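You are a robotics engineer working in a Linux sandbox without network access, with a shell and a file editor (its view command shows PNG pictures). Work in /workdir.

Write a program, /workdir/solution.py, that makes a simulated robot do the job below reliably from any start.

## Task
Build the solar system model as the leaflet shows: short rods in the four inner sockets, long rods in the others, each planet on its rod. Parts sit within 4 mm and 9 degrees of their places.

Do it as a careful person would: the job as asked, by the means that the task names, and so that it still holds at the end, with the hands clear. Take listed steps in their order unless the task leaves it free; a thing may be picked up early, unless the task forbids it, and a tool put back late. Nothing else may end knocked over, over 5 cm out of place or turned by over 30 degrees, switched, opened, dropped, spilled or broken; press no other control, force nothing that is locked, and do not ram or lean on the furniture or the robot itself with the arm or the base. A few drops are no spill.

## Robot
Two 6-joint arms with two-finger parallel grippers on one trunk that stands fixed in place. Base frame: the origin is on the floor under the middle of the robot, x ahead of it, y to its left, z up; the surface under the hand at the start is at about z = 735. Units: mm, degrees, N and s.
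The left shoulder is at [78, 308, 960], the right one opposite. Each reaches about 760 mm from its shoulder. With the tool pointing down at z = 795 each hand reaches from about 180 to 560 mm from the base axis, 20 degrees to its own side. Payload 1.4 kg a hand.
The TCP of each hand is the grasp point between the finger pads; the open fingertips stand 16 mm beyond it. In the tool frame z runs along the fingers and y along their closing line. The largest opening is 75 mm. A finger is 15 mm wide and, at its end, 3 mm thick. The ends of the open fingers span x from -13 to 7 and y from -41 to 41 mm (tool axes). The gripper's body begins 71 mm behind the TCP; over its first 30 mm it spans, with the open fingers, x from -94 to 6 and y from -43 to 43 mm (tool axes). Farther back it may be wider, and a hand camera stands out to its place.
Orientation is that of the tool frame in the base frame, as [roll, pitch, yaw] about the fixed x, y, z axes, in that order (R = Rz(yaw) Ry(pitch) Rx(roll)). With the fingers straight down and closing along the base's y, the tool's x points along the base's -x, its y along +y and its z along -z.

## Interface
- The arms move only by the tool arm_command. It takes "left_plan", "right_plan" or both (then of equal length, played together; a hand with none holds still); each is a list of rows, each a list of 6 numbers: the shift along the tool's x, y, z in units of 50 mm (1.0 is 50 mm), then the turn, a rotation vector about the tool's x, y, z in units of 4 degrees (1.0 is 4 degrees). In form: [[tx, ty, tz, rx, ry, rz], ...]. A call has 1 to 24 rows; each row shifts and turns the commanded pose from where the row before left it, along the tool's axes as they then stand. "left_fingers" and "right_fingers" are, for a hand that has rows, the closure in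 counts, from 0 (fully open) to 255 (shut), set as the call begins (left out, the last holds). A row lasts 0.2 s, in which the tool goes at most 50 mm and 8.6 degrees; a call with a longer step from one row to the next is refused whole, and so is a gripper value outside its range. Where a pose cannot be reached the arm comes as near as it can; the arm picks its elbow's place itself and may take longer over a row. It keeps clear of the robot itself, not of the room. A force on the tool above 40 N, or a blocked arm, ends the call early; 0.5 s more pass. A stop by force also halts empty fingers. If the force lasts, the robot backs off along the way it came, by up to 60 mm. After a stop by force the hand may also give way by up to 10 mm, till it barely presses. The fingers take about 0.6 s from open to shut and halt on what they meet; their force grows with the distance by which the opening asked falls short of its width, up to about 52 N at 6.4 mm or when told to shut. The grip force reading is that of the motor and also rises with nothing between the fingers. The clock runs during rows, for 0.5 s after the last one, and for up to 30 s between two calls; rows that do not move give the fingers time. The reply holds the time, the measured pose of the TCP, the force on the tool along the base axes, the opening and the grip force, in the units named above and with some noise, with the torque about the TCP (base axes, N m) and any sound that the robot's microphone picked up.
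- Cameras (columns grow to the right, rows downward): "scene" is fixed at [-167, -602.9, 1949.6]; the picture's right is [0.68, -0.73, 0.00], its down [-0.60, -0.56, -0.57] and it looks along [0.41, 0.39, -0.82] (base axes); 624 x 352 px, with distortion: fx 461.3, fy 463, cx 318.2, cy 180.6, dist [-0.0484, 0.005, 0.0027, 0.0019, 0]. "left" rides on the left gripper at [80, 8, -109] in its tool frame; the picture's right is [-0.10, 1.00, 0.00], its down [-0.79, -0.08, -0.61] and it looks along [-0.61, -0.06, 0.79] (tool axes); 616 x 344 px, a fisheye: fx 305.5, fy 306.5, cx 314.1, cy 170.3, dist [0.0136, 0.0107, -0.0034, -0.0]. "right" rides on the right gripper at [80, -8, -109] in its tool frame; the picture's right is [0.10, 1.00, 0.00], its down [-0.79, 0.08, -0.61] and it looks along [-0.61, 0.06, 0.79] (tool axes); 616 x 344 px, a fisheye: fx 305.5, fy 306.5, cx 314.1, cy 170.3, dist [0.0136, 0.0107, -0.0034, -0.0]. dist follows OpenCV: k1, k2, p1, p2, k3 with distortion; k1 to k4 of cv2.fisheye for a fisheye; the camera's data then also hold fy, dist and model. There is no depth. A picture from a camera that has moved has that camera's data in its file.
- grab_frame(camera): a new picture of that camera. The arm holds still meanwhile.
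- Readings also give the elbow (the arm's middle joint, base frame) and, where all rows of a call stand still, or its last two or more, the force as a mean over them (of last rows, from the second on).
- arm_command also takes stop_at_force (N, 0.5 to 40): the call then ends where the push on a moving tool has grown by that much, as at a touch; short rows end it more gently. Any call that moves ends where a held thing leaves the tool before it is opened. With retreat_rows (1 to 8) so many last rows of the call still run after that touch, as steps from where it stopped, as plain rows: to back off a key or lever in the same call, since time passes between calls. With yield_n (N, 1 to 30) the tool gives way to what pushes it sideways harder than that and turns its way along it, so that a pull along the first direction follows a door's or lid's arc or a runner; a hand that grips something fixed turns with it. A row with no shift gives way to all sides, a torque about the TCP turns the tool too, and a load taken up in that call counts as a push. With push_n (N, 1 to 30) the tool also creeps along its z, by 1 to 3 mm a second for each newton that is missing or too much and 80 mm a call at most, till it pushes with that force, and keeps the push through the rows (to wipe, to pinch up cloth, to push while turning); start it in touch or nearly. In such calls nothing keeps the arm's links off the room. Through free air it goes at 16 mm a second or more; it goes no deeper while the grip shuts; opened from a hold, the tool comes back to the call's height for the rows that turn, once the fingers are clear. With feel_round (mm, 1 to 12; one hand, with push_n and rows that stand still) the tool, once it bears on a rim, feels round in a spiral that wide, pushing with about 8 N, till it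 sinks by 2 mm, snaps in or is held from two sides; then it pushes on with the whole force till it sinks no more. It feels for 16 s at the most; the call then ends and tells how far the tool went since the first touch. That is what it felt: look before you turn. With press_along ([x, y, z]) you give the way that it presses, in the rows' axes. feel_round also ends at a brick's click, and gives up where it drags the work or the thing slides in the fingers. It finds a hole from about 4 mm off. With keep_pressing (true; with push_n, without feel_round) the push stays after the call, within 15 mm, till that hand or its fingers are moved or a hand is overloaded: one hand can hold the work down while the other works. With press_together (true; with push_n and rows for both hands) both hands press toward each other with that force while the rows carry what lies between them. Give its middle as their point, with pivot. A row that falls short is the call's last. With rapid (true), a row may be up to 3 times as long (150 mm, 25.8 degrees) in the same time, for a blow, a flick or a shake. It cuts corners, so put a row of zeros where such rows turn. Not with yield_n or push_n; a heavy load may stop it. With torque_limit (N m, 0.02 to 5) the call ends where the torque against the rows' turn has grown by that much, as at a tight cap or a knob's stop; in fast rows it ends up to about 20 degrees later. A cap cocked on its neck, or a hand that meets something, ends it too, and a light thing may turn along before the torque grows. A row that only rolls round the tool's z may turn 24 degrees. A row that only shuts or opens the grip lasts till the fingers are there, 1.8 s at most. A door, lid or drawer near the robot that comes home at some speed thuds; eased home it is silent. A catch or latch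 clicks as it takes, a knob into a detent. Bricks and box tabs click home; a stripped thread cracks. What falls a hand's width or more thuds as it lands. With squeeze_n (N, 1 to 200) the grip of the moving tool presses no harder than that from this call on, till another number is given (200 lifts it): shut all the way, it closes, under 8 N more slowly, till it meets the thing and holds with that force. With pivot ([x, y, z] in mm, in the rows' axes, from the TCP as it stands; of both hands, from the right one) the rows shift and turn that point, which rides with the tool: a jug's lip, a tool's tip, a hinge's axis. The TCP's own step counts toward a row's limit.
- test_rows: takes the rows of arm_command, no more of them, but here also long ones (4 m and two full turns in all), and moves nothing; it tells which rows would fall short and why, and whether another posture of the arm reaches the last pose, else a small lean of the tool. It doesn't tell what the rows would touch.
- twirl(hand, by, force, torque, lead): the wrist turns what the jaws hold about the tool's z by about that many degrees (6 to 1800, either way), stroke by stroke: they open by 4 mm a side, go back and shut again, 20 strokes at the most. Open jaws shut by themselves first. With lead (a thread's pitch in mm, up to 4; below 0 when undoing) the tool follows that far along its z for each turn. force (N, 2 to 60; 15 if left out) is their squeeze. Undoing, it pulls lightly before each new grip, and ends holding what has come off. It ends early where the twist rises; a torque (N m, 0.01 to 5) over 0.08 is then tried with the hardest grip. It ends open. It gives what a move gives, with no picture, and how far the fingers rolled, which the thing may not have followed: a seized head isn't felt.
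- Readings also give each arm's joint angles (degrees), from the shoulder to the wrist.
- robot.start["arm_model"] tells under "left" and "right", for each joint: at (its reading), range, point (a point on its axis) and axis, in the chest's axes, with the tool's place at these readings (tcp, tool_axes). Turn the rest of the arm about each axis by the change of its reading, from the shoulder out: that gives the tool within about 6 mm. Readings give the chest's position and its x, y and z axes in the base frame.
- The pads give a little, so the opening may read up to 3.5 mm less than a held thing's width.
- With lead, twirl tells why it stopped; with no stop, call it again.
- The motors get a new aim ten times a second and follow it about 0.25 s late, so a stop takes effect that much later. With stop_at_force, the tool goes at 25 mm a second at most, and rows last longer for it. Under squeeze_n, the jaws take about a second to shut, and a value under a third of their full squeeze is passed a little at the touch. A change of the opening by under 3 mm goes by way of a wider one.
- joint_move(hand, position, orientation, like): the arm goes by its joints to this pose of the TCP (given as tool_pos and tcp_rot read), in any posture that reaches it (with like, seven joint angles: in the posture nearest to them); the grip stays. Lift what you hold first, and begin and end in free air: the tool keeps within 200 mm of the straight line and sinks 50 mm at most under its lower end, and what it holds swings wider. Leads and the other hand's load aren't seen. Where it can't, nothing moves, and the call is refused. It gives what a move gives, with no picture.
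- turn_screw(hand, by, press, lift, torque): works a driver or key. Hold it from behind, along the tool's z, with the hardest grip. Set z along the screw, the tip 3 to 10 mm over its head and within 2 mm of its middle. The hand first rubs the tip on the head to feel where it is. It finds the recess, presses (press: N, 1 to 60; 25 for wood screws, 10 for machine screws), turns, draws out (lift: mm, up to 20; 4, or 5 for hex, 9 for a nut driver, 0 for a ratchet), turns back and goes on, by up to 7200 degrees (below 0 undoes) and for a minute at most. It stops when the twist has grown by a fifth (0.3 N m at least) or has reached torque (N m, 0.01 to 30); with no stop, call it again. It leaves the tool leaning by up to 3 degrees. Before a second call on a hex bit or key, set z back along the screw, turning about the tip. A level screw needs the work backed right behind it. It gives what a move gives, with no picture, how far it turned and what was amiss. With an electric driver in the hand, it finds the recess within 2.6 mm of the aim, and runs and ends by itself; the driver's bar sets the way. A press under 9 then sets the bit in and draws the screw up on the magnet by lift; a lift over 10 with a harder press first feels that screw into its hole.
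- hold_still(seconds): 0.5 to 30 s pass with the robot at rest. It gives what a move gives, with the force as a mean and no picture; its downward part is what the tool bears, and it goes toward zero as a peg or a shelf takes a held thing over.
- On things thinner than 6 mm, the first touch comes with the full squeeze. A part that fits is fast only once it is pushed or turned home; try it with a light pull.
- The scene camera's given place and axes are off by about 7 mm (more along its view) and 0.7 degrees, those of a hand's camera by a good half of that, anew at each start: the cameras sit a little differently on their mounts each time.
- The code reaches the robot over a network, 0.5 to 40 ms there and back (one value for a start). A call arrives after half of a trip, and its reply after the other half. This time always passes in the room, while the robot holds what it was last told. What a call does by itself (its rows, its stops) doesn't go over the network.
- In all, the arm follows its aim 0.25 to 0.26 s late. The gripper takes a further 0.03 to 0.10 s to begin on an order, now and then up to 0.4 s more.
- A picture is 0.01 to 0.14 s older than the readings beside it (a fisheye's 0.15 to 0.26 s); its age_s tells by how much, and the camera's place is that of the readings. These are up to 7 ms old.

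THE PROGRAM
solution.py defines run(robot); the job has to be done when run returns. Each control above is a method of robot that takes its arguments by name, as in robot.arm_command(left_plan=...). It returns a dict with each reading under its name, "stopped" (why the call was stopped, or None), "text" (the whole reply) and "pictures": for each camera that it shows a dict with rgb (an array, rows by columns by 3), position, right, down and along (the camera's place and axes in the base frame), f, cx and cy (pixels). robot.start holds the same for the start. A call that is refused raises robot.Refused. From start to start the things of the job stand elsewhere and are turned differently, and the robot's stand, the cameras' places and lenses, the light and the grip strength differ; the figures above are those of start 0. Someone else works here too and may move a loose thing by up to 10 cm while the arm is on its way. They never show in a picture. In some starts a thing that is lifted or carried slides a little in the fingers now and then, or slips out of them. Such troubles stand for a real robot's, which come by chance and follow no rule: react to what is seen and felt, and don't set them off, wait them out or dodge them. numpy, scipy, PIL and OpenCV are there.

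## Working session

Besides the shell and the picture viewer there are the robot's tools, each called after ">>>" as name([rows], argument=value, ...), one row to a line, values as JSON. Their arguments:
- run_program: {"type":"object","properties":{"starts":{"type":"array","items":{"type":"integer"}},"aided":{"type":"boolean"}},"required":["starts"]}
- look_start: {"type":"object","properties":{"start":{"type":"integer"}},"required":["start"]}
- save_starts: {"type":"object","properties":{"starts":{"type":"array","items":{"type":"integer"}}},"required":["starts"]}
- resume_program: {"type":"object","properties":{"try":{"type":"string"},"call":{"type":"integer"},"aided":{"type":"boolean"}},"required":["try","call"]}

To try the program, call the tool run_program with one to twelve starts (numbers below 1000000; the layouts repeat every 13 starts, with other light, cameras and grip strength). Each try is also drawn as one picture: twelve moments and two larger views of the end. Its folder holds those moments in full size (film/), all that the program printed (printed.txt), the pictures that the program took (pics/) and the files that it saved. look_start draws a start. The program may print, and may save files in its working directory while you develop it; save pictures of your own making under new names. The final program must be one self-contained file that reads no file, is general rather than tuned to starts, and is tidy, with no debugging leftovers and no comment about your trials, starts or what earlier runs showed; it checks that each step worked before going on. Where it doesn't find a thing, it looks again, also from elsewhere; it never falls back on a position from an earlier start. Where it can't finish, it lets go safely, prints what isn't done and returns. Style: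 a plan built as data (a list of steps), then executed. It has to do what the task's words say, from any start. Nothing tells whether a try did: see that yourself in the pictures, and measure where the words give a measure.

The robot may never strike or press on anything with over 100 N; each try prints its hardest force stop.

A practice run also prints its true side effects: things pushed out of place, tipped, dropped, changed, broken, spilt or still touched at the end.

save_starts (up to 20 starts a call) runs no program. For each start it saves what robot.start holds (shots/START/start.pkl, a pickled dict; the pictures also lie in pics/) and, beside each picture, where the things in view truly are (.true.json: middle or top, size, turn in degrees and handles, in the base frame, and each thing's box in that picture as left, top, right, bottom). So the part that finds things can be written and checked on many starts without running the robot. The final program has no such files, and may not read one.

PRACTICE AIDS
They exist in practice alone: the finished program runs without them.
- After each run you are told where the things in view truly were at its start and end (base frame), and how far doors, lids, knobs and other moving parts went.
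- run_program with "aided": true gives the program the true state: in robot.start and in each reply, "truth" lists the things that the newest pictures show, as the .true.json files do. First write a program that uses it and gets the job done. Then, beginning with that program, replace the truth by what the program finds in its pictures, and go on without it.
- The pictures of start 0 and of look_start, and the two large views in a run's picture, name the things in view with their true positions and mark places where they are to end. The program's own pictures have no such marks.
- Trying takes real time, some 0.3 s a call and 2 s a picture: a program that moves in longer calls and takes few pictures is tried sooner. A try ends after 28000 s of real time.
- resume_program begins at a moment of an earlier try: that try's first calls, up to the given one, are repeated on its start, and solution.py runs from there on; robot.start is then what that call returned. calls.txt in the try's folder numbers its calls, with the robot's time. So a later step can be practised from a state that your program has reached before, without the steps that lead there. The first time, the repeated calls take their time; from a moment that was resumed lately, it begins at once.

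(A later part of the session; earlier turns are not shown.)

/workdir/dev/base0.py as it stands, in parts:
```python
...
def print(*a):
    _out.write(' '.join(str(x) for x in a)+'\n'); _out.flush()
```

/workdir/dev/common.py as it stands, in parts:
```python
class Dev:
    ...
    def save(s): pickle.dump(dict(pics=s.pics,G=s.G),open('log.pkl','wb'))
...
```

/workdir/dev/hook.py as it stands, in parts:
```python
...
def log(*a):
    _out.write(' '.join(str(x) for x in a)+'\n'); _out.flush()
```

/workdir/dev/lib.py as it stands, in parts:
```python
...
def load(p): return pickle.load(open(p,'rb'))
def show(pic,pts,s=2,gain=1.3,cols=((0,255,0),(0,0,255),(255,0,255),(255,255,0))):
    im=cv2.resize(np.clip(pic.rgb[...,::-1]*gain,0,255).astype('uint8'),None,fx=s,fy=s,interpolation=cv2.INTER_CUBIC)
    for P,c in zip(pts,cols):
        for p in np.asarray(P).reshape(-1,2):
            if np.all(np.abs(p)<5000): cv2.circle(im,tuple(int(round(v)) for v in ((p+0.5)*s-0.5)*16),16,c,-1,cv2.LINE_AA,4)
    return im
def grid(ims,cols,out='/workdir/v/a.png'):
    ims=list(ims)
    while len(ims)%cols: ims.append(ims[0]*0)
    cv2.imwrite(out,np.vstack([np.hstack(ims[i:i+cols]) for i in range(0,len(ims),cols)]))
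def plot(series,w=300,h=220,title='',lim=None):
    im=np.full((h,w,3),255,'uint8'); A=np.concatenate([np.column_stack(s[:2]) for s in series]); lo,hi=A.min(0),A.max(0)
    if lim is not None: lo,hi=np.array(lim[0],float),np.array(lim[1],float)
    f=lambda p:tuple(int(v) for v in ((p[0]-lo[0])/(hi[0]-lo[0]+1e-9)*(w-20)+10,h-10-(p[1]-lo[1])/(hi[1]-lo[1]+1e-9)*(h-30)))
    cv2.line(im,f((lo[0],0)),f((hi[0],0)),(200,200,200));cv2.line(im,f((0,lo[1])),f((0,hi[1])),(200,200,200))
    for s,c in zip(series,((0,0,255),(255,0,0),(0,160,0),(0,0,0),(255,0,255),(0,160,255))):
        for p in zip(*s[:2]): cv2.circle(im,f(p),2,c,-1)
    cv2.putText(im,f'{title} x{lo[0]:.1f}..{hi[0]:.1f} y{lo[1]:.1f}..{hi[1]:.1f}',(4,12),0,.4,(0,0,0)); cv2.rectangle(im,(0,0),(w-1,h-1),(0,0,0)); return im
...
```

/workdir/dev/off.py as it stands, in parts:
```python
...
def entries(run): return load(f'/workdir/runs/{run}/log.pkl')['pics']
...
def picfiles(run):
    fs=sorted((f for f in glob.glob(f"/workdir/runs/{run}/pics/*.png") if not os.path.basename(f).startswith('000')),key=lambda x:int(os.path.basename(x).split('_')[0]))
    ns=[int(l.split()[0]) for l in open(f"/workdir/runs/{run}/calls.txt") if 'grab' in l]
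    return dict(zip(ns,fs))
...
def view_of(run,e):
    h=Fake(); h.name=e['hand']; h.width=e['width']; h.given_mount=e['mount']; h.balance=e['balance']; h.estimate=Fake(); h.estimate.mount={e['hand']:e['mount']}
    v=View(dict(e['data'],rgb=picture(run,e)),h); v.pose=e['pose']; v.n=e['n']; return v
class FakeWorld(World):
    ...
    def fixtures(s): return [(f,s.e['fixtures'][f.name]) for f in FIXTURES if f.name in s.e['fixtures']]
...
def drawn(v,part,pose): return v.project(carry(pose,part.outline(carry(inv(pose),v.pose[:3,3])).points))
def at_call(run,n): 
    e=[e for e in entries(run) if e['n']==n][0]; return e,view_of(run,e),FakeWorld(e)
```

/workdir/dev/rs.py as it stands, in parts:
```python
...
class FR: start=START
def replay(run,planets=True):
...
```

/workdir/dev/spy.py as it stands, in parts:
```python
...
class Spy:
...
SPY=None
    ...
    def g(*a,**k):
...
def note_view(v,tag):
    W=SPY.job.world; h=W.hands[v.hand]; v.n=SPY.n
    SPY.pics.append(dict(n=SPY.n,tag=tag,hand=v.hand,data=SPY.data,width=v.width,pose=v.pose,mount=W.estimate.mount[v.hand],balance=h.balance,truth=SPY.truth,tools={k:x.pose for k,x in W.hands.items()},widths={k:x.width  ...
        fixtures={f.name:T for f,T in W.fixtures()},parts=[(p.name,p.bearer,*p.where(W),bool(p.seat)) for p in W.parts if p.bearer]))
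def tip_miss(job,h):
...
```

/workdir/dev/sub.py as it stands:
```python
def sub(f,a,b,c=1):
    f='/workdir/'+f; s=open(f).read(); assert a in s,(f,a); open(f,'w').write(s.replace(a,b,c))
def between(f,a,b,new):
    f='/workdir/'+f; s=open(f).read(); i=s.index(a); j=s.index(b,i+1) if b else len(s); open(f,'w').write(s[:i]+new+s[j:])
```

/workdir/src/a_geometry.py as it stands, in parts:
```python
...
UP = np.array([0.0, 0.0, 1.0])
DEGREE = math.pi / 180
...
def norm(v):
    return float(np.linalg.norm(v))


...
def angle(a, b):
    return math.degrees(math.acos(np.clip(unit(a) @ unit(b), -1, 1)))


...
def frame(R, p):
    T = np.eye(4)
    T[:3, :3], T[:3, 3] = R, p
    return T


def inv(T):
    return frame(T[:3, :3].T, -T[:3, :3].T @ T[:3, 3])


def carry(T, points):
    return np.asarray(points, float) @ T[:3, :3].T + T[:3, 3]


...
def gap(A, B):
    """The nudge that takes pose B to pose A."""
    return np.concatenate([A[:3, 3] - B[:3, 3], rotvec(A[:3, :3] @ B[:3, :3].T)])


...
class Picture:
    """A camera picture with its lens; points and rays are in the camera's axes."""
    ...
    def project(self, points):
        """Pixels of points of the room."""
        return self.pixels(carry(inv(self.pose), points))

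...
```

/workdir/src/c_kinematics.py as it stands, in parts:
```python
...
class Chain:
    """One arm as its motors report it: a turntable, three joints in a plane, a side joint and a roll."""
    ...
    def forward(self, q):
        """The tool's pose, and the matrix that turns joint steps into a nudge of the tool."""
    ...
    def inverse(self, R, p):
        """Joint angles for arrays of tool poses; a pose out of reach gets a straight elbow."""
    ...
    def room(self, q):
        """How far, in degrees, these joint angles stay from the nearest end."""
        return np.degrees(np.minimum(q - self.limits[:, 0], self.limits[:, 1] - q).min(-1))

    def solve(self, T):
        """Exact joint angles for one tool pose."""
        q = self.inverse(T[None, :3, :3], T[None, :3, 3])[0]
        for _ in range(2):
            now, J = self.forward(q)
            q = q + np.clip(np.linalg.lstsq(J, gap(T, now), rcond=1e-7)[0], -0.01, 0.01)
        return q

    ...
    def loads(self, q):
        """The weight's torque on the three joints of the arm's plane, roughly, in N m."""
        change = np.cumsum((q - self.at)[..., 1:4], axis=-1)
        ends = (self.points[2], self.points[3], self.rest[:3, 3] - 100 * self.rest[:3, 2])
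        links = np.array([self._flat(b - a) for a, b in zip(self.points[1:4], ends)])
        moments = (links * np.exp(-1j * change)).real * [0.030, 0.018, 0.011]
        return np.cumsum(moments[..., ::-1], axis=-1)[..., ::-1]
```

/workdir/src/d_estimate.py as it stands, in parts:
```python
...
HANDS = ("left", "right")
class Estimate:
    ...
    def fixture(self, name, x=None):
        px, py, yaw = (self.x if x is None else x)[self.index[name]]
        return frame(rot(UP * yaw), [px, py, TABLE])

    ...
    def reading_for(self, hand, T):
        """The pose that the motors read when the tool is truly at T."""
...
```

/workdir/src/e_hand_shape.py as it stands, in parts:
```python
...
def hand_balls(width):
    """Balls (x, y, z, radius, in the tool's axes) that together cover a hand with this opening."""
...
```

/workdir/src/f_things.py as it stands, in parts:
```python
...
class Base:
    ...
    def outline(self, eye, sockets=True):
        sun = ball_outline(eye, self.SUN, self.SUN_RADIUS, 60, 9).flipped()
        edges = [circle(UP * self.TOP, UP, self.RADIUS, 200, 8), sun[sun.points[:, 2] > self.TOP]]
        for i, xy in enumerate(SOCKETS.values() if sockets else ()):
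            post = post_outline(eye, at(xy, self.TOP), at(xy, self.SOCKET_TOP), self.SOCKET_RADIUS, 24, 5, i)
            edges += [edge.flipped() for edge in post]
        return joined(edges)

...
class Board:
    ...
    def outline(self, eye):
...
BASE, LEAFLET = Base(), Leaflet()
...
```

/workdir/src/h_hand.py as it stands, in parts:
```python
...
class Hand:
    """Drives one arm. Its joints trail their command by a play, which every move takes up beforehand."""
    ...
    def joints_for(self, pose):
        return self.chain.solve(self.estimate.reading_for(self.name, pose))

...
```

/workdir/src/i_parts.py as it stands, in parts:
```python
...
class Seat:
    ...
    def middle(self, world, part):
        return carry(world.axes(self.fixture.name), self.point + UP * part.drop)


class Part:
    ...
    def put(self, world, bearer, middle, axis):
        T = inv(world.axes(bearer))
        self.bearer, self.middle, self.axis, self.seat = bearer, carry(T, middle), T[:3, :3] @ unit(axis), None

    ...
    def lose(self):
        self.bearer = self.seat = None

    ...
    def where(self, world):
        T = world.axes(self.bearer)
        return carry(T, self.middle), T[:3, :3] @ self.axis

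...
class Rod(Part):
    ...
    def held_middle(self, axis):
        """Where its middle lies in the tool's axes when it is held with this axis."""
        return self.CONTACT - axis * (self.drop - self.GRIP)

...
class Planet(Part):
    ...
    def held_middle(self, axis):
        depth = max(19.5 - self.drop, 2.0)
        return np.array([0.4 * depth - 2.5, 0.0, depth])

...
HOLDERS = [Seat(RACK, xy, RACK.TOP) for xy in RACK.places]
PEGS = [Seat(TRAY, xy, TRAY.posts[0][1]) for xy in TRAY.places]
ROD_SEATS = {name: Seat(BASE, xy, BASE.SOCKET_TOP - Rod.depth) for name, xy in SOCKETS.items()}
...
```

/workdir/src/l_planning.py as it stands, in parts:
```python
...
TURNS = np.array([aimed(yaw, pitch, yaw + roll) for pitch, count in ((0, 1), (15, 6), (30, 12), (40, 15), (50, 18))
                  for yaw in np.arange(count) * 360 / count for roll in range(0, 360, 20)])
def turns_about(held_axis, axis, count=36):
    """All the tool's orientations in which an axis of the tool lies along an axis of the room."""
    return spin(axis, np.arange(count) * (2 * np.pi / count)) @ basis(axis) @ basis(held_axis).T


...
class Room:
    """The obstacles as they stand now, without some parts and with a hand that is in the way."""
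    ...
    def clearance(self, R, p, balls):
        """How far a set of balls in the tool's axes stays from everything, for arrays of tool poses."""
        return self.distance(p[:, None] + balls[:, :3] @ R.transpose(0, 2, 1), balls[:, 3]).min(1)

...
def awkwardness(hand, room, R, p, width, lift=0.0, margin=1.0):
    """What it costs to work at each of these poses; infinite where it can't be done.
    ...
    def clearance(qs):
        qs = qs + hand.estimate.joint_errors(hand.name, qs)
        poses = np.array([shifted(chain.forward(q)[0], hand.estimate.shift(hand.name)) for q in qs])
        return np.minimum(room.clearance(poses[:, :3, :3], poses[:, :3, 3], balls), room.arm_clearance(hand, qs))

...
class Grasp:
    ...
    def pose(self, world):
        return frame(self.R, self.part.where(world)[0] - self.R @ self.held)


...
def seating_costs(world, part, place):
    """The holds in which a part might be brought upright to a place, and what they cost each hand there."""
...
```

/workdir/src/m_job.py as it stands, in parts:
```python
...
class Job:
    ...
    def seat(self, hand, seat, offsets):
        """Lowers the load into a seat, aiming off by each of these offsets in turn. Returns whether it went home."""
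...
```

```bash
cd /workdir/dev; cat > lg.py <<'E'
from off import *
st=load(glob.glob('/workdir/shots/*/start.pkl')[0]); CH={h:Chain(st['arm_model'][h],np.array([0,0,960.])) for h in HANDS}
rows=[]
for f in sorted(glob.glob('/workdir/runs/022_start*/log.pkl')):
    if 'start59' in f: continue
    M=load(f)['moves']; last={}
    for n,h,C,q,caller,stopped in M:
        if h in last and caller=='follow' and not stopped and len(C)>3:
            P=np.vstack([last[h][0],C]).astype(float); d=np.zeros(6); run=np.zeros(6)
            for j in range(6):
                k=len(P)-1
                while k>0 and abs(P[k,j]-P[-1,j])<0.1*DEGREE: k-=1
                s=np.sign(P[-1,j]-P[k,j])
                while k>0 and (P[k,j]-P[k-1,j])*s>=-1e-5: k-=1
                run[j]=(P[-1,j]-P[k,j])/DEGREE
            rows.append((int(f.split('start')[1][:2]),h=='left',*run,*(C[-1]-q)/DEGREE,*CH[h].loads(q),*q/DEGREE,len(C),n))
        last[h]=(C[-1],q)
A=np.array(rows); np.save('/tmp/lg.npy',A); print(A.shape)
E
python lg.py; cat > lg2.py <<'E'
from lib import *
A=np.load('/tmp/lg.npy'); ims=[]
for j in range(6):
    run,lag=A[:,2+j],A[:,8+j]; L=A[:,14+min(max(j-1,0),2)]
    for h in (0,1):
        k=A[:,1]==h
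        ims.append(plot([(L[k&(run>2.5)],lag[k&(run>2.5)]),(L[k&(run<-2.5)],lag[k&(run<-2.5)])],380,300,f'j{j} h{h}'))
grid(ims,4)
E
python lg2.py
```

```text
(2530, 25)
```

View /workdir/v/a.png

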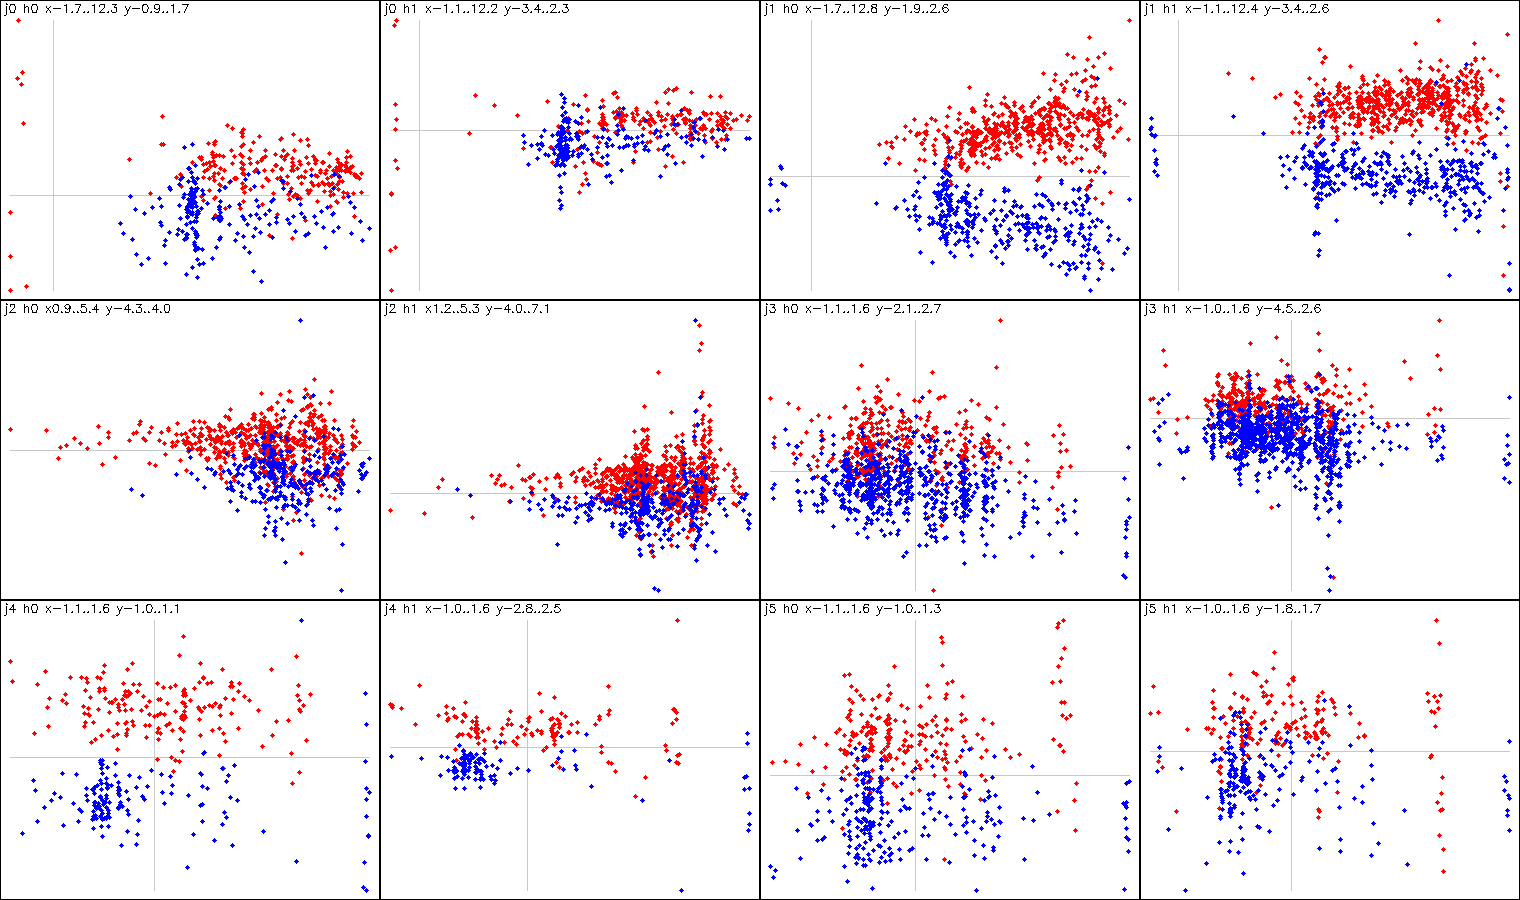

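```bash
cd /workdir/dev; cat > lg3.py <<'E'
from lib import *
A=np.load('/tmp/lg.npy')
for j in range(6):
    X,Y,S=[],[],[]
    for s in np.unique(A[:,0]):
      for h in (0,1):
        B=A[(A[:,0]==s)&(A[:,1]==h)]; B=B[np.abs(B[:,2+j])>2.0]
        L=B[:,14+min(max(j-1,0),2)]; sg=np.sign(B[:,2+j]); F=np.column_stack([sg,sg*np.abs(L),L])
        k=np.diff(B[:,-1])<(8 if j in(1,2,3) else 40)
        X.append(np.diff(F,axis=0)[k]); Y.append(np.diff(B[:,8+j])[k]); S+=[s*2+h]*k.sum()
    X,Y,S=np.vstack(X),np.concatenate(Y),np.array(S); w=np.ones(len(Y))
    for _ in range(5): c=np.linalg.lstsq(X*w[:,None],Y*w,rcond=None)[0]; r=Y-X@c; w=1/np.sqrt(1+(r/.4)**2)
    print(j,len(Y),c.round(3),'mad',np.median(np.abs(r)).round(2),'const only',np.median(np.abs(Y-X[:,0]*Hand.PLAY[j]/DEGREE)).round(2))
    if j in (1,2): p=X@c; print('   scale',np.array([p[S==s]@Y[S==s]/(p[S==s]@p[S==s]) for s in np.unique(S)]))
E
python lg3.py
```

```text
0 862 [ 0.35 -0.02 -0.01] mad 0.17 const only 0.18
1 2135 [ 0.37  0.05 -0.01] mad 0.22 const only 0.25
   scale [0.91 1.03 0.96 0.76 1.02 0.92 1.03 0.98 1.03 0.84 0.99 1.   1.   0.99 1.04 1.16 0.94 1.05 0.95 0.99 0.95 1.03]
2 1926 [ 0.42  0.02 -0.03] mad 0.36 const only 0.37
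   scale [0.92 1.09 1.11 0.73 0.76 1.   0.98 1.06 1.1  0.69 1.24 0.93 0.82 0.98 0.92 1.33 0.88 1.11 1.04 1.25 0.89 1.12]
3 2167 [ 0.39  0.05 -0.14] mad 0.29 const only 0.29
4 538 [ 0.36  0.06 -0.06] mad 0.17 const only 0.18
5 854 [ 0.3   0.04 -0.07] mad 0.22 const only 0.23
```

```bash
cd /workdir/dev; cat rs.py lay.py q4.py; ls /tmp/sv_* | tr '\n' ' '
```

```text
from off import *
START=load(glob.glob('/workdir/shots/*/start.pkl')[0])
class FR: start=START
def replay(run,planets=True):
    import json
    E=entries(run)[:7]; job=Job(FR); V=[]; truth={}
    if E[0]['tag']!='sweep':
        E=[dict(n=n,hand=v[0],mount=job.hands[v[0]].given_mount,width=v[4],data=json.load(open(f[:-3]+'json')),truth=[]) for (n,f),v in zip(picfiles(run).items(),VANTAGES)]
        for e in entries(run)[::-1]:
            for t in e['truth']: truth[tname(t)]=t
    for e in E:
        h=job.hands[e['hand']]; h.given_mount=job.estimate.mount[h.name]=e['mount']; h.width=e['width']
        v=View(dict(e['data'],rgb=picture(run,e)),h); v.n=e['n']; V.append(v)
        for t in e['truth']: truth[tname(t)]=t
    job.sweep=lambda *a:V
    if planets: job.survey()
    else:
        global SEARCH_ORDER
        import lib; keep=lib.SEARCH_ORDER; lib.SEARCH_ORDER=(); job.survey(); lib.SEARCH_ORDER=keep
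    return job,V,truth
if __name__=='__main__':
    import lib
    job,V,truth=replay('018_start46'); p=job.planets['Venus']; W=job.world; print(p.where(W)[0]); p.lose()
    m0=lib.measure_planet
    def mp(W,V,p,m,a):
        r=m0(W,V,p,m,a); print(m,r[0][:3,3],r[1]); return r
    lib.measure_planet=mp; search_planet(W,V,p)
    m=np.array([557,-241,749.]); print(floor_under(W,m[None]),[(bool(in_sight(v,m[None],W.solids([p]))[0]),ball_scores(v,p,m+np.mgrid[-6:7:2,-6:7:2,0:1].reshape(3,-1).T).max().round(2)) for v in V]); print(mp(W,V,p,m,UP))
    for v in V[:4]:
        c=v.project(m); print([x.round(2) for x in (v.sample(c,v.warmth),v.sample(c,v.green),v.sample(c,v.light),v.sample(c,p.likeness(v)))], v.sample(c+[25,25],v.warmth),v.sample(c+[25,25],v.green))
from lib import *
class FH:
    def __init__(s,name,E): s.name=name; s.estimate=E; s.chain=E.chains[name]; s.busy=True; s.load=None; s.balked=[]; s.side=1 if name=='left' else -1; s.pose=np.eye(4)
def worlds():
    for f,E,P in load('layouts.pkl'):
        W=World(E); rods,planets=kit(); W.parts=rods+list(planets.values()); W.hands={h:FH(h,E) for h in HANDS}
        for rod,xy in zip(rods,RACK.places): rod.put(W,'rack',carry(W.axes('rack'),at(xy,8+rod.drop)),UP)
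        for n,(m,a) in P.items():
            p=planets[n]; a=a if angle(a,UP)>12 else UP; m=m.copy(); m[2]=floor_under(W,m[None])[0]+p.height(angle(a,UP)); p.put(W,'table',m,a)
        yield int(f.split('start')[1].split('/')[0])%13,W,rods,planets
def place(W,part,n): return carry(W.axes('base'),at(SOCKETS[n],18+part.drop+(0 if isinstance(part,Rod) else (60 if n in list(SOCKETS)[:4] else 95)-11)))
def lean(g): 
    a=g.R.T@g.part.axis if g.part.bearer=='table' else g.R.T@UP
    return math.degrees(math.atan2(-a[0],-a[2]))
from lay import *
import time
N=list(SOCKETS)
for k,W,rods,planets in worlds():
    s=f'{k:2d}'; t0=time.time()
    for n,kind in [(n,'short rod') for n in N[:4]]+[(n,'') for n in N[:4]]+[(n,'long rod') for n in N[4:]]+[(n,'') for n in N[4:]]:
        parts=[r for r in rods if r.name==kind and r.bearer=='rack'] if kind else [planets[n]]
        pl=place(W,parts[0],n); axes,later=seating_costs(W,parts[0],pl); g=best_grasp(W,parts,axes,later); ideal=min(c.min() for c in later.values())
        s+=' |'+(n[:2] if not kind else 'r')+(f' {g.hand.name[0]}{lean(g):.0f} {g.cost:.1f}/{ideal:.1f}' if g.hand else f' --/{ideal:.1f}')
        (g.part or parts[0]).put(W,'base',pl,UP)
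    print(s,round(time.time()-t0))
/tmp/sv_016_start26.pkl /tmp/sv_016_start27.pkl /tmp/sv_016_start28.pkl /tmp/sv_016_start29.pkl /tmp/sv_016_start30.pkl /tmp/sv_016_start31.pkl /tmp/sv_016_start32.pkl /tmp/sv_016_start34.pkl /tmp/sv_016_start35.pkl /tmp/sv_016_start36.pkl /tmp/sv_016_start37.pkl /tmp/sv_016_start38.pkl /tmp/sv_018_start40.pkl /tmp/sv_018_start42.pkl /tmp/sv_018_start46.pkl /tmp/sv_018_start51.pkl 
```

```bash
cd /workdir/dev; python - <<'E'
from sub import *
sub('dev/spy.py',"truth=SPY.truth,tools=","truth=SPY.truth,x=W.estimate.x.copy(),index=dict(W.estimate.index),mounts=dict(W.estimate.mount),reads={k:x.read for k,x in W.hands.items()},tools=")
E
cat > st.py <<'E'
from rs import *
def state(run,n):
    """the job as it stood at a logged picture"""
    e=[e for e in entries(run) if e['n']<=n][-1]
    if 'x' in e:
        job=Job(FR); job.estimate.x=e['x']; job.estimate.index=e['index']; job.estimate.mount=e['mounts']; job.estimate.P=np.eye(len(e['x']))
    else:
        job=replay(run,False)[0]
        for k,T in e['fixtures'].items(): job.estimate.put(k,T)
    W=job.world
    for k,h in W.hands.items(): h.read=e['reads'][k] if 'reads' in e else job.estimate.reading_for(k,e['tools'][k]); h.q=h.chain.solve(h.read); h.width=e['widths'][k]
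    for p in W.parts: p.lose()
    for name,b,m,a,f in e['parts']:
        p=next(p for p in W.parts if p.name==name and not p.bearer); p.put(W,b,m,a)
        if b in HANDS: W.hands[b].load=p
        if f:
            seats=[s for s in HOLDERS+PEGS+list(ROD_SEATS.values()) if s.fixture.name==b]
            if isinstance(p,Rod) or b=='tray': p.seat=min(seats,key=lambda s:norm(s.middle(W,p)-m))
    return job,W
E
cat > q12.py <<'E'
from st import *
for run,n,name in (('022_start56',108,'Mars'),('022_start53',482,'Saturn')):
    job,W=state(run,n); h=[h for h in W.hands.values() if h.load][0]; p=h.load; seat=ROD_SEATS[name]; pl=seat.middle(W,p); print(run,h.name,pl,p.axis,p.middle)
    axes,later=seating_costs(W,p,pl); print(np.arange(-60,76,7.5)); print(later['left'],later['right'],sep='\n')
    R=turns_about(p.axis,UP,72); P=pl-R@p.middle; c=awkwardness(h,Room(W),R,P,20,37.6,0.3); print(c[np.isfinite(c)])
    for k in np.argsort(c)[:2]:
      for z in (0,20,37.6,43.6):
        q=h.joints_for(frame(R[k],P[k]+UP*z)); print(z,q/DEGREE,h.chain.room(q).round(1))
print(h.chain.limits.T/DEGREE)
E
python q12.py
```

```text
022_start56 left [512.45 -78.81 783.  ] [-0.49 -0.   -0.87] [ 2.49  0.   16.5 ]
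[-60.  -52.5 -45.  -37.5 -30.  -22.5 -15.   -7.5   0.    7.5  15.   22.5  30.   37.5  45.   52.5  60.   67.5  75. ]Traceback (most recent call last):
  File "/workdir/dev/q12.py", line 4, in <module>
    axes,later=seating_costs(W,p,pl); print(np.arange(-60,76,7.5)); print(later['left'],later['right'],sep='\n')
                                                                          ~~~~~^^^^^^^^
KeyError: 'left'
```

```bash
cd /workdir/dev; sed -i "s/print(later\['left'\],later\['right'\],sep='\\\\n')/print(*later.values(),sep='\\\\n')/" q12.py; python q12.py
```

```text
022_start56 left [512.45 -78.81 783.  ] [-0.49 -0.   -0.87] [ 2.49  0.   16.5 ]
[-60.  -52.5 -45.  -37.5 -30.  -22.5 -15.   -7.5   0.    7.5  15.   22.5  30.   37.5  45.   52.5  60.   67.5  75. ]
[  inf 10.73  4.23  3.57   inf   inf   inf   inf   inf   inf   inf   inf  0.5   1.29  2.72  4.76  7.76 12.11   inf]
[  inf  2.56  1.85  1.5   1.21  0.92  0.71  0.57  0.51  0.1   0.14  0.22  0.47  1.29  2.71  4.75  7.39 11.69   inf]
[3.65 1.4  0.68 0.4  0.3  0.28 0.3  0.4  0.68 1.4  3.65]
0 [39.86 66.04 44.53 40.64 90.32 -1.05] 22.8
20 [39.86 65.5  41.04 44.68 90.32 -1.05] 19.3
37.6 [39.86 65.64 36.77 48.81 90.32 -1.05] 15.0
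43.6 [39.86 65.88 34.92 50.41 90.32 -1.05] 13.2
0 [40.3  66.17 44.26 40.89 92.97  3.7 ] 22.5
20 [40.3  65.65 40.73 44.94 92.97  3.7 ] 19.0
37.6 [40.3  65.82 36.4  49.11 92.97  3.7 ] 14.7
43.6 [40.3  66.08 34.52 50.72 92.97  3.7 ] 12.8
022_start53 left [599.87  93.96 800.5 ] [-0.5   0.   -0.87] [12.16 -0.   31.38]
[-60.  -52.5 -45.  -37.5 -30.  -22.5 -15.   -7.5   0.    7.5  15.   22.5  30.   37.5  45.   52.5  60.   67.5  75. ]
[  inf   inf   inf   inf   inf   inf   inf   inf   inf   inf   inf   inf  1.21  1.1   2.57  4.88  7.65 11.16 18.43]
[  inf   inf   inf   inf   inf   inf   inf   inf   inf   inf   inf   inf   inf   inf  2.53  4.58  7.25 10.57 14.7 ]
[3.53 1.61 0.94 0.69 0.66 0.83 1.34 2.66]
0 [22.19 62.49 46.36 43.14 93.53 -0.29] 24.6
20 [22.19 62.67 41.48 47.85 93.53 -0.29] 19.7
37.6 [22.19 63.79 35.28 52.93 93.53 -0.29] 13.5
43.6 [22.19 64.56 32.37 55.05 93.53 -0.29] 10.6
0 [21.73 62.52 46.3  43.2  90.8  -5.02] 24.6
20 [21.73 62.71 41.4  47.92 90.8  -5.02] 19.7
37.6 [21.73 63.84 35.17 53.01 90.8  -5.02] 13.4
43.6 [21.73 64.62 32.25 55.15 90.8  -5.02] 10.5
[[-148.    -88.     21.74  -88.      2.   -118.  ]
 [ 173.    118.    175.     88.    178.    118.  ]]
```

```bash
cd /workdir/dev; grep -n -B3 -A2 -m2 "no way to take" ../runs/022_start61/out.txt | cut -c1-170; cat > q13.py <<'E'
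from st import *
n=int(sys.argv[1]); run='022_start61'; job,W=state(run,n); p=job.planets['Mercury']; m=p.where(W)[0]; print(m,carry(inv(W.axes('tray')),m),carry(inv(W.axes('base')),m),carry(inv(W.axes('rack')),m),{k:(q.where(W)[0]-m).round() for k,q in job.planets.items() if q.bearer and norm(q.where(W)[0]-m)<90})
e,v,_=at_call(run,[e['n'] for e in entries(run) if e['n']<=n][-1]); grid([show(v,[drawn(v,p,p.pose(W))],2)],1)
for h in W.hands.values():
  for op in (40,32,29):
    pp=m-TURNS@p.held_middle(UP); c=Room(W,[p]).clearance(TURNS,pp,hand_balls(op)); ok=h.chain.room(h.chain.inverse(TURNS,pp))>5; c[~ok]=-9; k=np.argsort(-c)[:3]; print(h.name,op,c[k],[round(angle(R[:,2],-UP)) for R in TURNS[k]])
E
python q13.py 122
```

```text
43- 120    206 ===== Mercury on its rod
44- 123    215  check Mercury 6 0.88 moved [ 2.1  1.6 -0.2] tilt 0 true [233.0, -258.0, 746.0] tilt 0
45- 123    215  check Mercury 3 0.88 moved [ 0.  -0.  -0.2] tilt 0 true [233.0, -258.0, 746.0] tilt 0
46: 123    215   TROUBLE in pick there is no way to take it
47- 123    215  RECOVER 
48- 125    221  check Mercury 6 0.9 moved [-0.1 -0.2 -0.3] tilt 0 true [233.0, -258.0, 746.0] tilt 0
49- 125    221  check Mercury 3 0.9 moved [-0.   0.  -0.3] tilt 0 true [233.0, -258.0, 746.0] tilt 0
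50: 125    221   TROUBLE in pick there is no way to take it
51- 125    221  RECOVER 
52- 127    226  check Mercury 6 0.89 moved [-0.  -0.2 -0.3] tilt 0 true [233.0, -258.0, 746.0] tilt 0
[ 229.69 -261.9   744.75] [-162.9   -38.69    9.75] [-195.8  -286.39    9.75] [-112.82 -587.96    9.75] {'Mercury': array([0., 0., 0.]), 'Earth': array([ 26., -62.,   5.]), 'Mars': array([25., 54., 10.])}
left 40 [-3.63 -4.1  -4.18] [15, 30, 40]
left 32 [-2.67 -3.38 -3.61] [15, 50, 30]
left 29 [-2.55 -2.57 -2.58] [15, 40, 30]
right 40 [ 2.92 -1.75 -2.18] [15, 30, 0]
right 32 [ 2.95 -1.11 -1.11] [15, 15, 15]
right 29 [ 2.96 -0.12 -0.12] [15, 15, 15]
```

View /workdir/v/a.png

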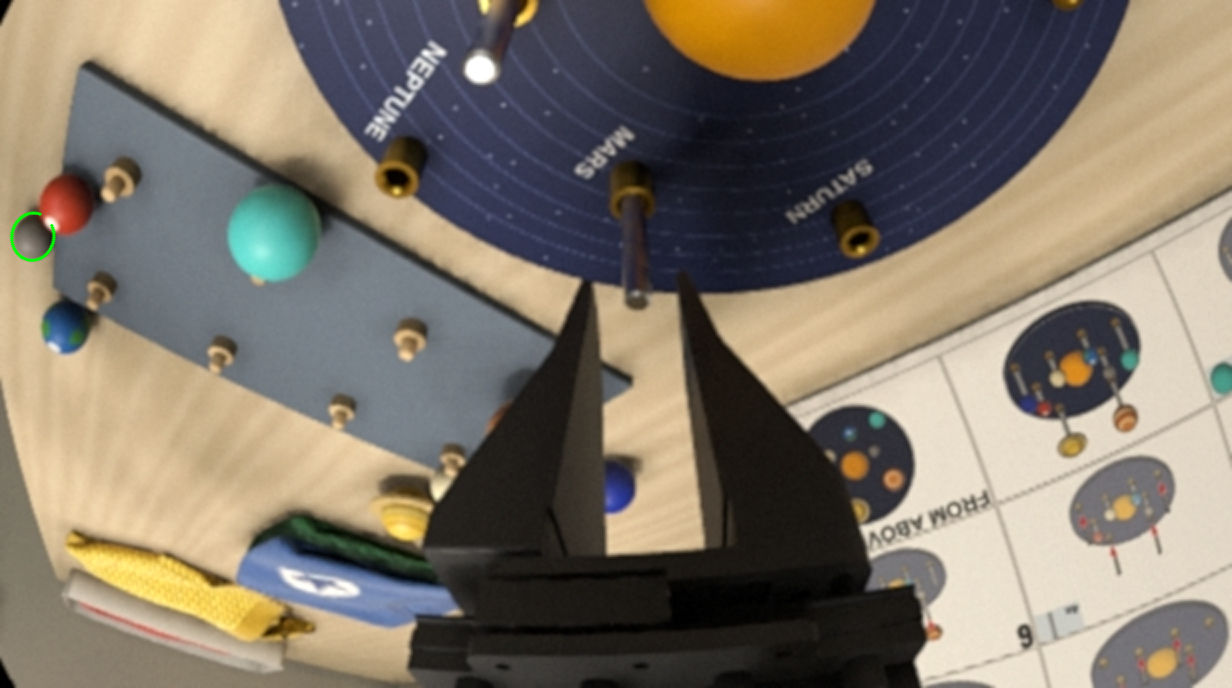

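```bash
cd /workdir/dev; cat > t1.py <<'E'
from off import *
for f in sorted(glob.glob('/workdir/runs/022_start*/log.pkl')):
    T=load(f)['tracks']; bad=[(n,x[0],s,round(h/s,2)) for n,x,s,h in T if s>60 and h/s<.45 and n>19]
    print(f.split('/')[3],len(T),len(bad),*[f'{n}{x}:{s}/{r}' for n,x,s,r in bad[:22]])
E
python t1.py; cat > t2.py <<'E'
from off import *
ims=[]
for a in sys.argv[2:]:
    st,n=a.split(':'); e,v,W=at_call(f'{sys.argv[1]}_start{st}',int(n))
    ims.append(show(v,[v.project(carry(T,f.outline(carry(inv(T),v.pose[:3,3])).points)) for f,T in W.fixtures() if f is not LEAFLET],1.4,1.1))
grid(ims,2)
E
python t2.py 022 53:167 53:692
```

```text
022_start52 676 0
022_start53 856 4 167b:397/0.18 167r:215/0.12 692t:95/0.26 713t:96/0.16
022_start54 625 0
022_start55 703 0
022_start56 709 0
022_start57 538 0
022_start58 475 0
022_start59 1268 7 685b:190/0.44 698b:225/0.24 698t:113/0.13 776b:240/0.37 778b:245/0.28 911b:187/0.33 1048b:68/0.31
022_start61 496 0
022_start62 517 0
022_start63 508 0
022_start64 574 0Traceback (most recent call last):
  File "/workdir/dev/t2.py", line 4, in <module>
    st,n=a.split(':'); e,v,W=at_call(f'{sys.argv[1]}_start{st}',int(n))
                             ~~~~~~~^^^^^^^^^^^^^^^^^^^^^^^^^^^^^^^^^^^
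  File "/workdir/dev/off.py", line 30, in at_call
    e=[e for e in entries(run) if e['n']==n][0]; return e,view_of(run,e),FakeWorld(e)
      ~~~~~~~~~~~~~~~~~~~~~~~~~~~~~~~~~~~~~~^^^
IndexError: list index out of range
```

View /workdir/v/a.png

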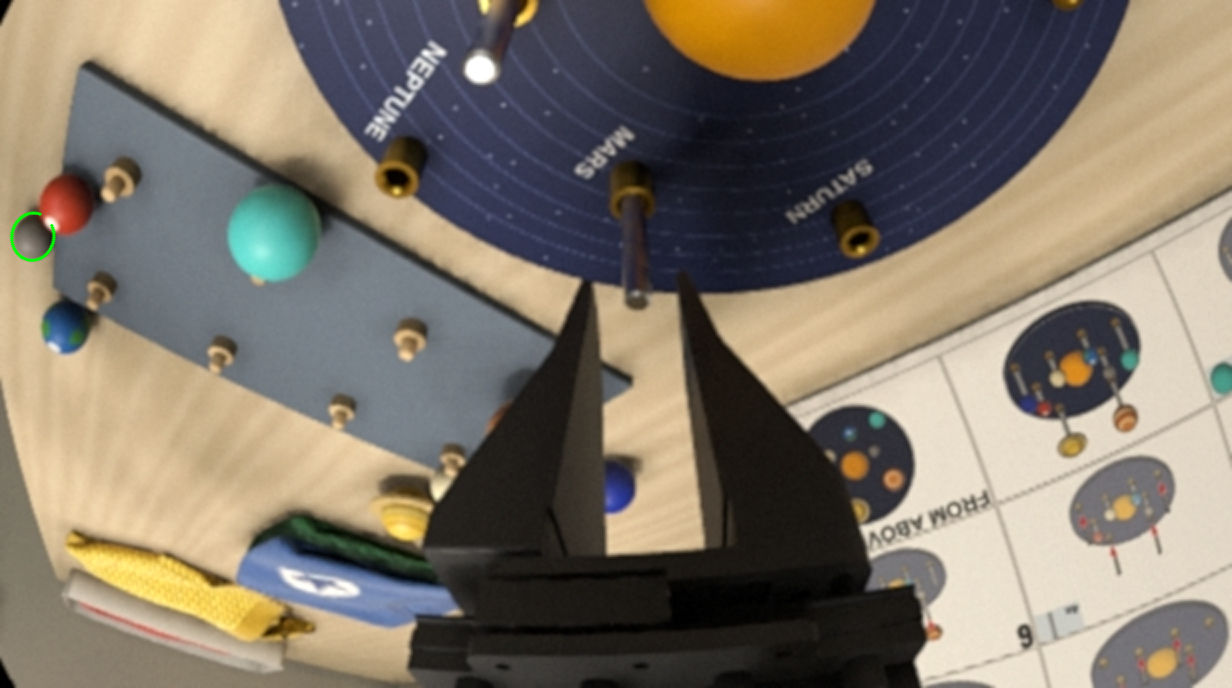

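```bash
cd /workdir/dev; sed -n 80,92p ../runs/022_start53/out.txt | cut -c1-150; sed -n 341,362p ../runs/022_start53/out.txt | cut -c1-150; cat > t2.py <<'E'
from off import *
import json
ims=[]
for a in sys.argv[2:]:
    st,n=a.split(':'); n=int(n); run=f'{sys.argv[1]}_start{st}'; E=entries(run); f=picfiles(run)[n]; d=json.load(open(f[:-3]+'json')); hand='left' if 'left' in f else 'right'
    C=[e for e in E if e['hand']==hand]; P=Picture(dict(d,rgb=np.zeros((344,616,3)))).given
    near=min(C,key=lambda e:norm(np.array(e['data']['position'])-P[:3,3])+3*angle(np.array(e['data']['along']),P[:3,2])+abs(e['n']-n)/20)
    G=Picture(dict(near['data'],rgb=np.zeros((344,616,3)))).given
    e=dict([e for e in E if e['n']<n][-1],n=n,data=d,hand=hand,mount=near['mount'],balance=near['balance'],pose=near['pose']@inv(G)@P); print(near['n'],gap(G,P))
    v,W=view_of(run,e),FakeWorld(e)
    ims.append(show(v,[v.project(carry(T,f.outline(carry(inv(T),v.pose[:3,3])).points)) for f,T in W.fixtures() if f is not LEAFLET],1.4,1.1))
grid(ims,2)
E
python t2.py 022 53:167 53:692
```

```text
 167    302     TROUBLE in look something is not where it was
 167    302  RECOVER 
 169    306   line err [-2.76 -2.92 -3.57] F [ 0.2 -0.8 -2.3]
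 169    306   SWEEP 
 184    333   LOCATE rack
 184    333   LOCATE base
 184    333   SETDOWN Venus
 188    346    watch [-3.8 -0.   3.3] [-0.61  0.   -0.79] w 29.2 fit 34/37 m0.69 [-3.8  0.  -1.1] true [342.0, 31.0, 778.0] tilt 1
 189    349    press from  strokes 1 pitch 40
 192    354    press ended 0.7 miss  steps [[4.5, 5.2], [5.0, 1.6], [1.8, 0.2]] F [ 0.2 -0.2  4.7]
 192    354    release at [339.  41. 751.] tilt 3
 196    362  check Venus 6 0.97 moved [-2.3  3.   0.1] tilt 0 true [341.0, 36.0, 750.0] tilt 0
 196    362  check Venus 3 0.97 moved [-0.  0.  0.] tilt 0 true [341.0, 36.0, 750.0] tilt 0
 682   1250  PICK long rod left cost 1.4 open 24.0 pitch 30 [604. 391. 790.] rack
 689   1266   line err [-1.01 -0.68 -4.77] F [-1.1 -0.5 -1.5]
 690   1266   watch [14.4  0.  30.5] [-0.5   0.   -0.87] w 6.6 fit 68/71 m0.70 [-0.3 -0.  -0.4] true [599.0, 386.0, 814.0] tilt 0
 691   1271   travel left [597.  95. 878.] err [ 5.59 -1.67  5.86]
 692   1271     TROUBLE in look something is not where it was
 692   1271  RECOVER 
 694   1276   line err [-5.31  2.64 -4.95] F [-0.2 -0.5 -1.9]
 694   1276   SWEEP 
 696   1283     travel left [ 290.  470. 1020.] err [6.33 2.84 5.35]
 711   1310   LOCATE tray
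 712   1314   travel left [597.  95. 878.] err [ 4.11 -1.1   7.55]
 713   1314     TROUBLE in look something is not where it was
 713   1314  RECOVER 
 715   1319   line err [ 0.76 -0.22 14.14] F [-2.7  1.7  0.2]
 715   1319   SWEEP 
 726   1345    travel left [350.  90. 980.] err [-2.08  0.62 -6.61]
 731   1351   LOCATE tray
 735   1358   watch [14.4  0.  30.5] [-0.5   0.   -0.87] w 6.6 fit 69/71 m0.86 [-1.4 -0.1  1.6] true [600.0, 89.0, 844.0] tilt 0
 739   1365   press from [-0.3  0.3 14.1] strokes 2 pitch 30
 740   1366   press ended 13.0 miss [-0.5 -0.4 13. ] steps [[4.5, 1.0]] F [ 2.4 -0.2  1.5]
 741   1370   line err [ -2.82   0.09 -22.36] F [ 4.6 -1.5  0. ]
 742   1370   watch [14.   0.  29.6] [-0.51 -0.   -0.86] w 6.6 fit 60/71 m0.68 [-0.3  0.1 -0.8] true [593.0, 91.0, 819.0] tilt 2
682 [12.1 17.2 53.2 -0.1  0.1  0. ]
735 [-2.9   0.3  -1.5   0.    0.03  0.01]
```

View /workdir/v/a.png

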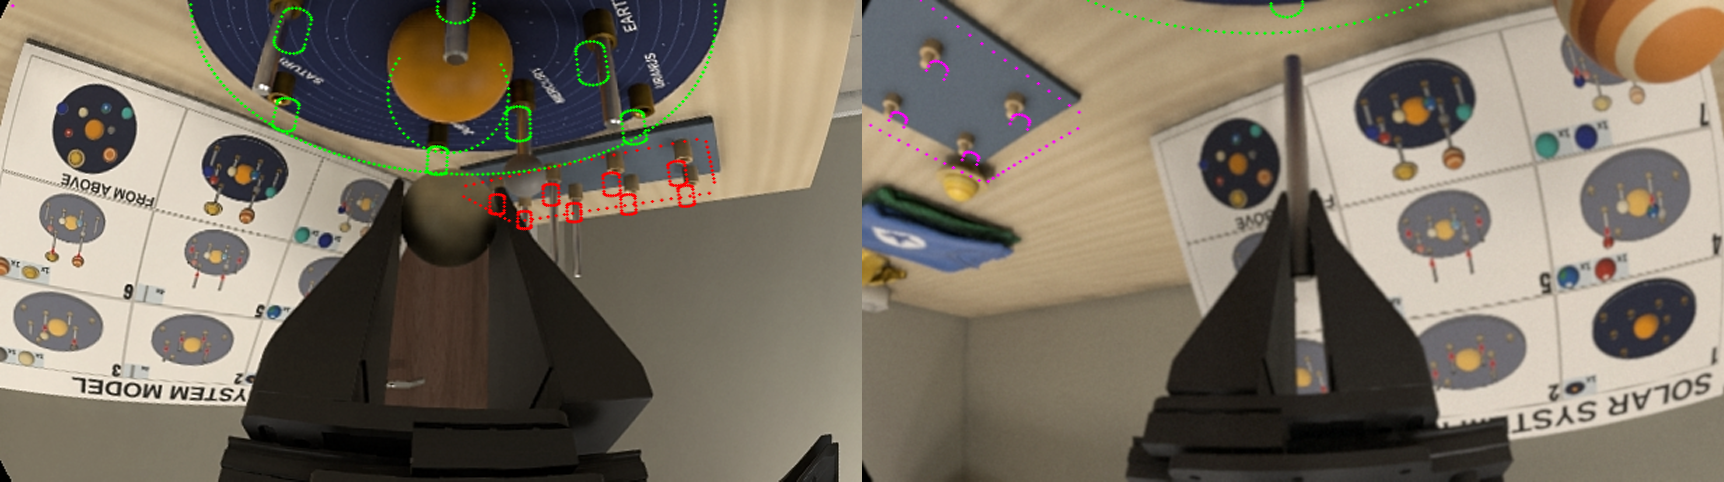

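```bash
cd /workdir/dev; cat > t3.py <<'E'
from off import *
st=load(glob.glob('/workdir/shots/*/start.pkl')[0]); CH={h:Chain(st['arm_model'][h],np.array([0,0,960.])) for h in HANDS}; ims=[]
for f in sorted(glob.glob('/workdir/runs/022_start*/log.pkl')):
    L=load(f); good={n for n,x,s,h in L['tracks'] if h>60 and h/s>.55}
    for h in HANDS:
        rows=[]
        for e in L['pics']:
            if e['hand']==h and e['n'] in good and e['n']>20:
                G=Picture(dict(e['data'],rgb=np.zeros((4,4,3)))).given; T=e['tools'][h]; q=CH[h].solve(T); ax=CH[h].forward(q)[1][3:,3]
                ahead=np.cross(ax,UP); rows.append((math.degrees(math.atan2(T[:3,2]@ahead,-T[2,2])),gap(e['pose'],G)[3:]@ax/DEGREE,T[:3,0]@ahead>0))
        A=np.array(rows); A[:,1]-=np.median(A[:,1]); k=A[:,2]>0
        ims.append(plot([A[k].T,A[~k].T],300,200,f[-10:-8]+h[0],((-50,-3),(60,3))))
grid(ims,6)
E
python t3.py
```

```text
(no output)
```

View /workdir/v/a.png

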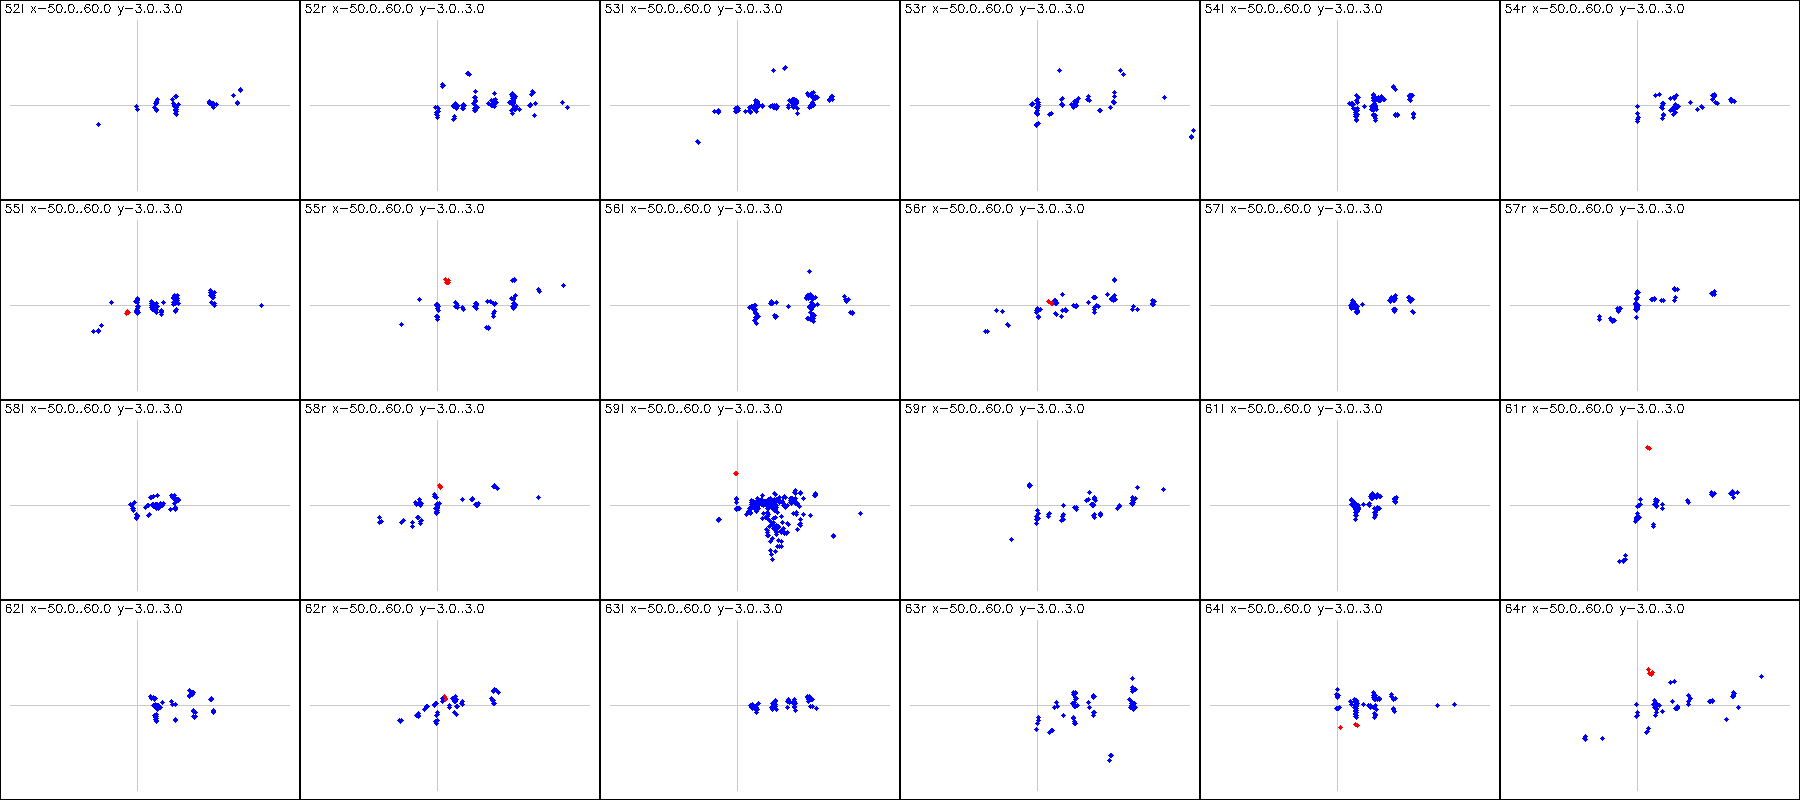

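```bash
cd /workdir/dev; cat > t4.py <<'E'
from off import *
import json
st=load(glob.glob('/workdir/shots/*/start.pkl')[0]); CH={h:Chain(st['arm_model'][h],np.array([0,0,960.])) for h in HANDS}; D=[]
for f in sorted(glob.glob('/workdir/runs/022_start*/log.pkl')):
    L=load(f); run=f.split('/')[3]; M={m[0]:m for m in L['moves']}; gm={}
    for e in L['pics'][:7]: gm[e['hand']]=e['mount']
    out=[]
    for n,p in picfiles(run).items():
        hand='left' if 'left' in p else 'right'
        if n-1 in M and M[n-1][1]==hand:
            d=json.load(open(p[:-3]+'json')); T=Picture(dict(d,rgb=np.zeros((4,4,3)))).given@inv(gm[hand]); g=gap(T,CH[hand].forward(M[n-1][3])[0]); a=norm(g[3:])/DEGREE; D.append((norm(g[:3]),a))
            if a>.3 or norm(g[:3])>1.5: out.append(f'{n}:{norm(g[:3]):.1f}/{a:.1f}')
    print(run,*out)
D=np.array(D); print(len(D),np.percentile(D,[50,90,99],axis=0))
E
python t4.py; sed -n '165,168p;690,693p' ../runs/022_start53/calls.txt | cut -c1-160
```

```text
022_start52 491:2.0/0.1 502:1.7/0.1 518:1.9/0.1
022_start53 309:1.8/0.1 320:1.8/0.1 396:1.5/0.1
022_start54 436:2.1/0.1 439:2.1/0.1 441:2.1/0.2
022_start55 505:1.9/0.1 507:1.6/0.1 509:1.6/0.1
022_start56
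022_start57 130:1.5/0.1
022_start58 181:1.6/0.1
022_start59 309:1.6/0.1 337:1.7/0.1 387:1.8/0.1
022_start61 375:1.5/0.2
022_start62
022_start63 353:1.7/0.1
022_start64 146:1.5/0.1 148:1.6/0.0 389:1.6/0.1 391:1.5/0.1 395:1.9/0.2 406:1.9/0.1 415:1.5/0.1 446:1.7/0.1 449:2.0/0.1 451:1.8/0.1
2571 [[0.56 0.08]
 [1.01 0.13]
 [1.53 0.18]]
165 297.9 s grab_frame
166 302.3 s arm_command
167 302.4 s grab_frame
168 303.7 s arm_command
690 1265.9 s grab_frame
691 1271.1 s arm_command
692 1271.1 s grab_frame
693 1272.4 s arm_command
```

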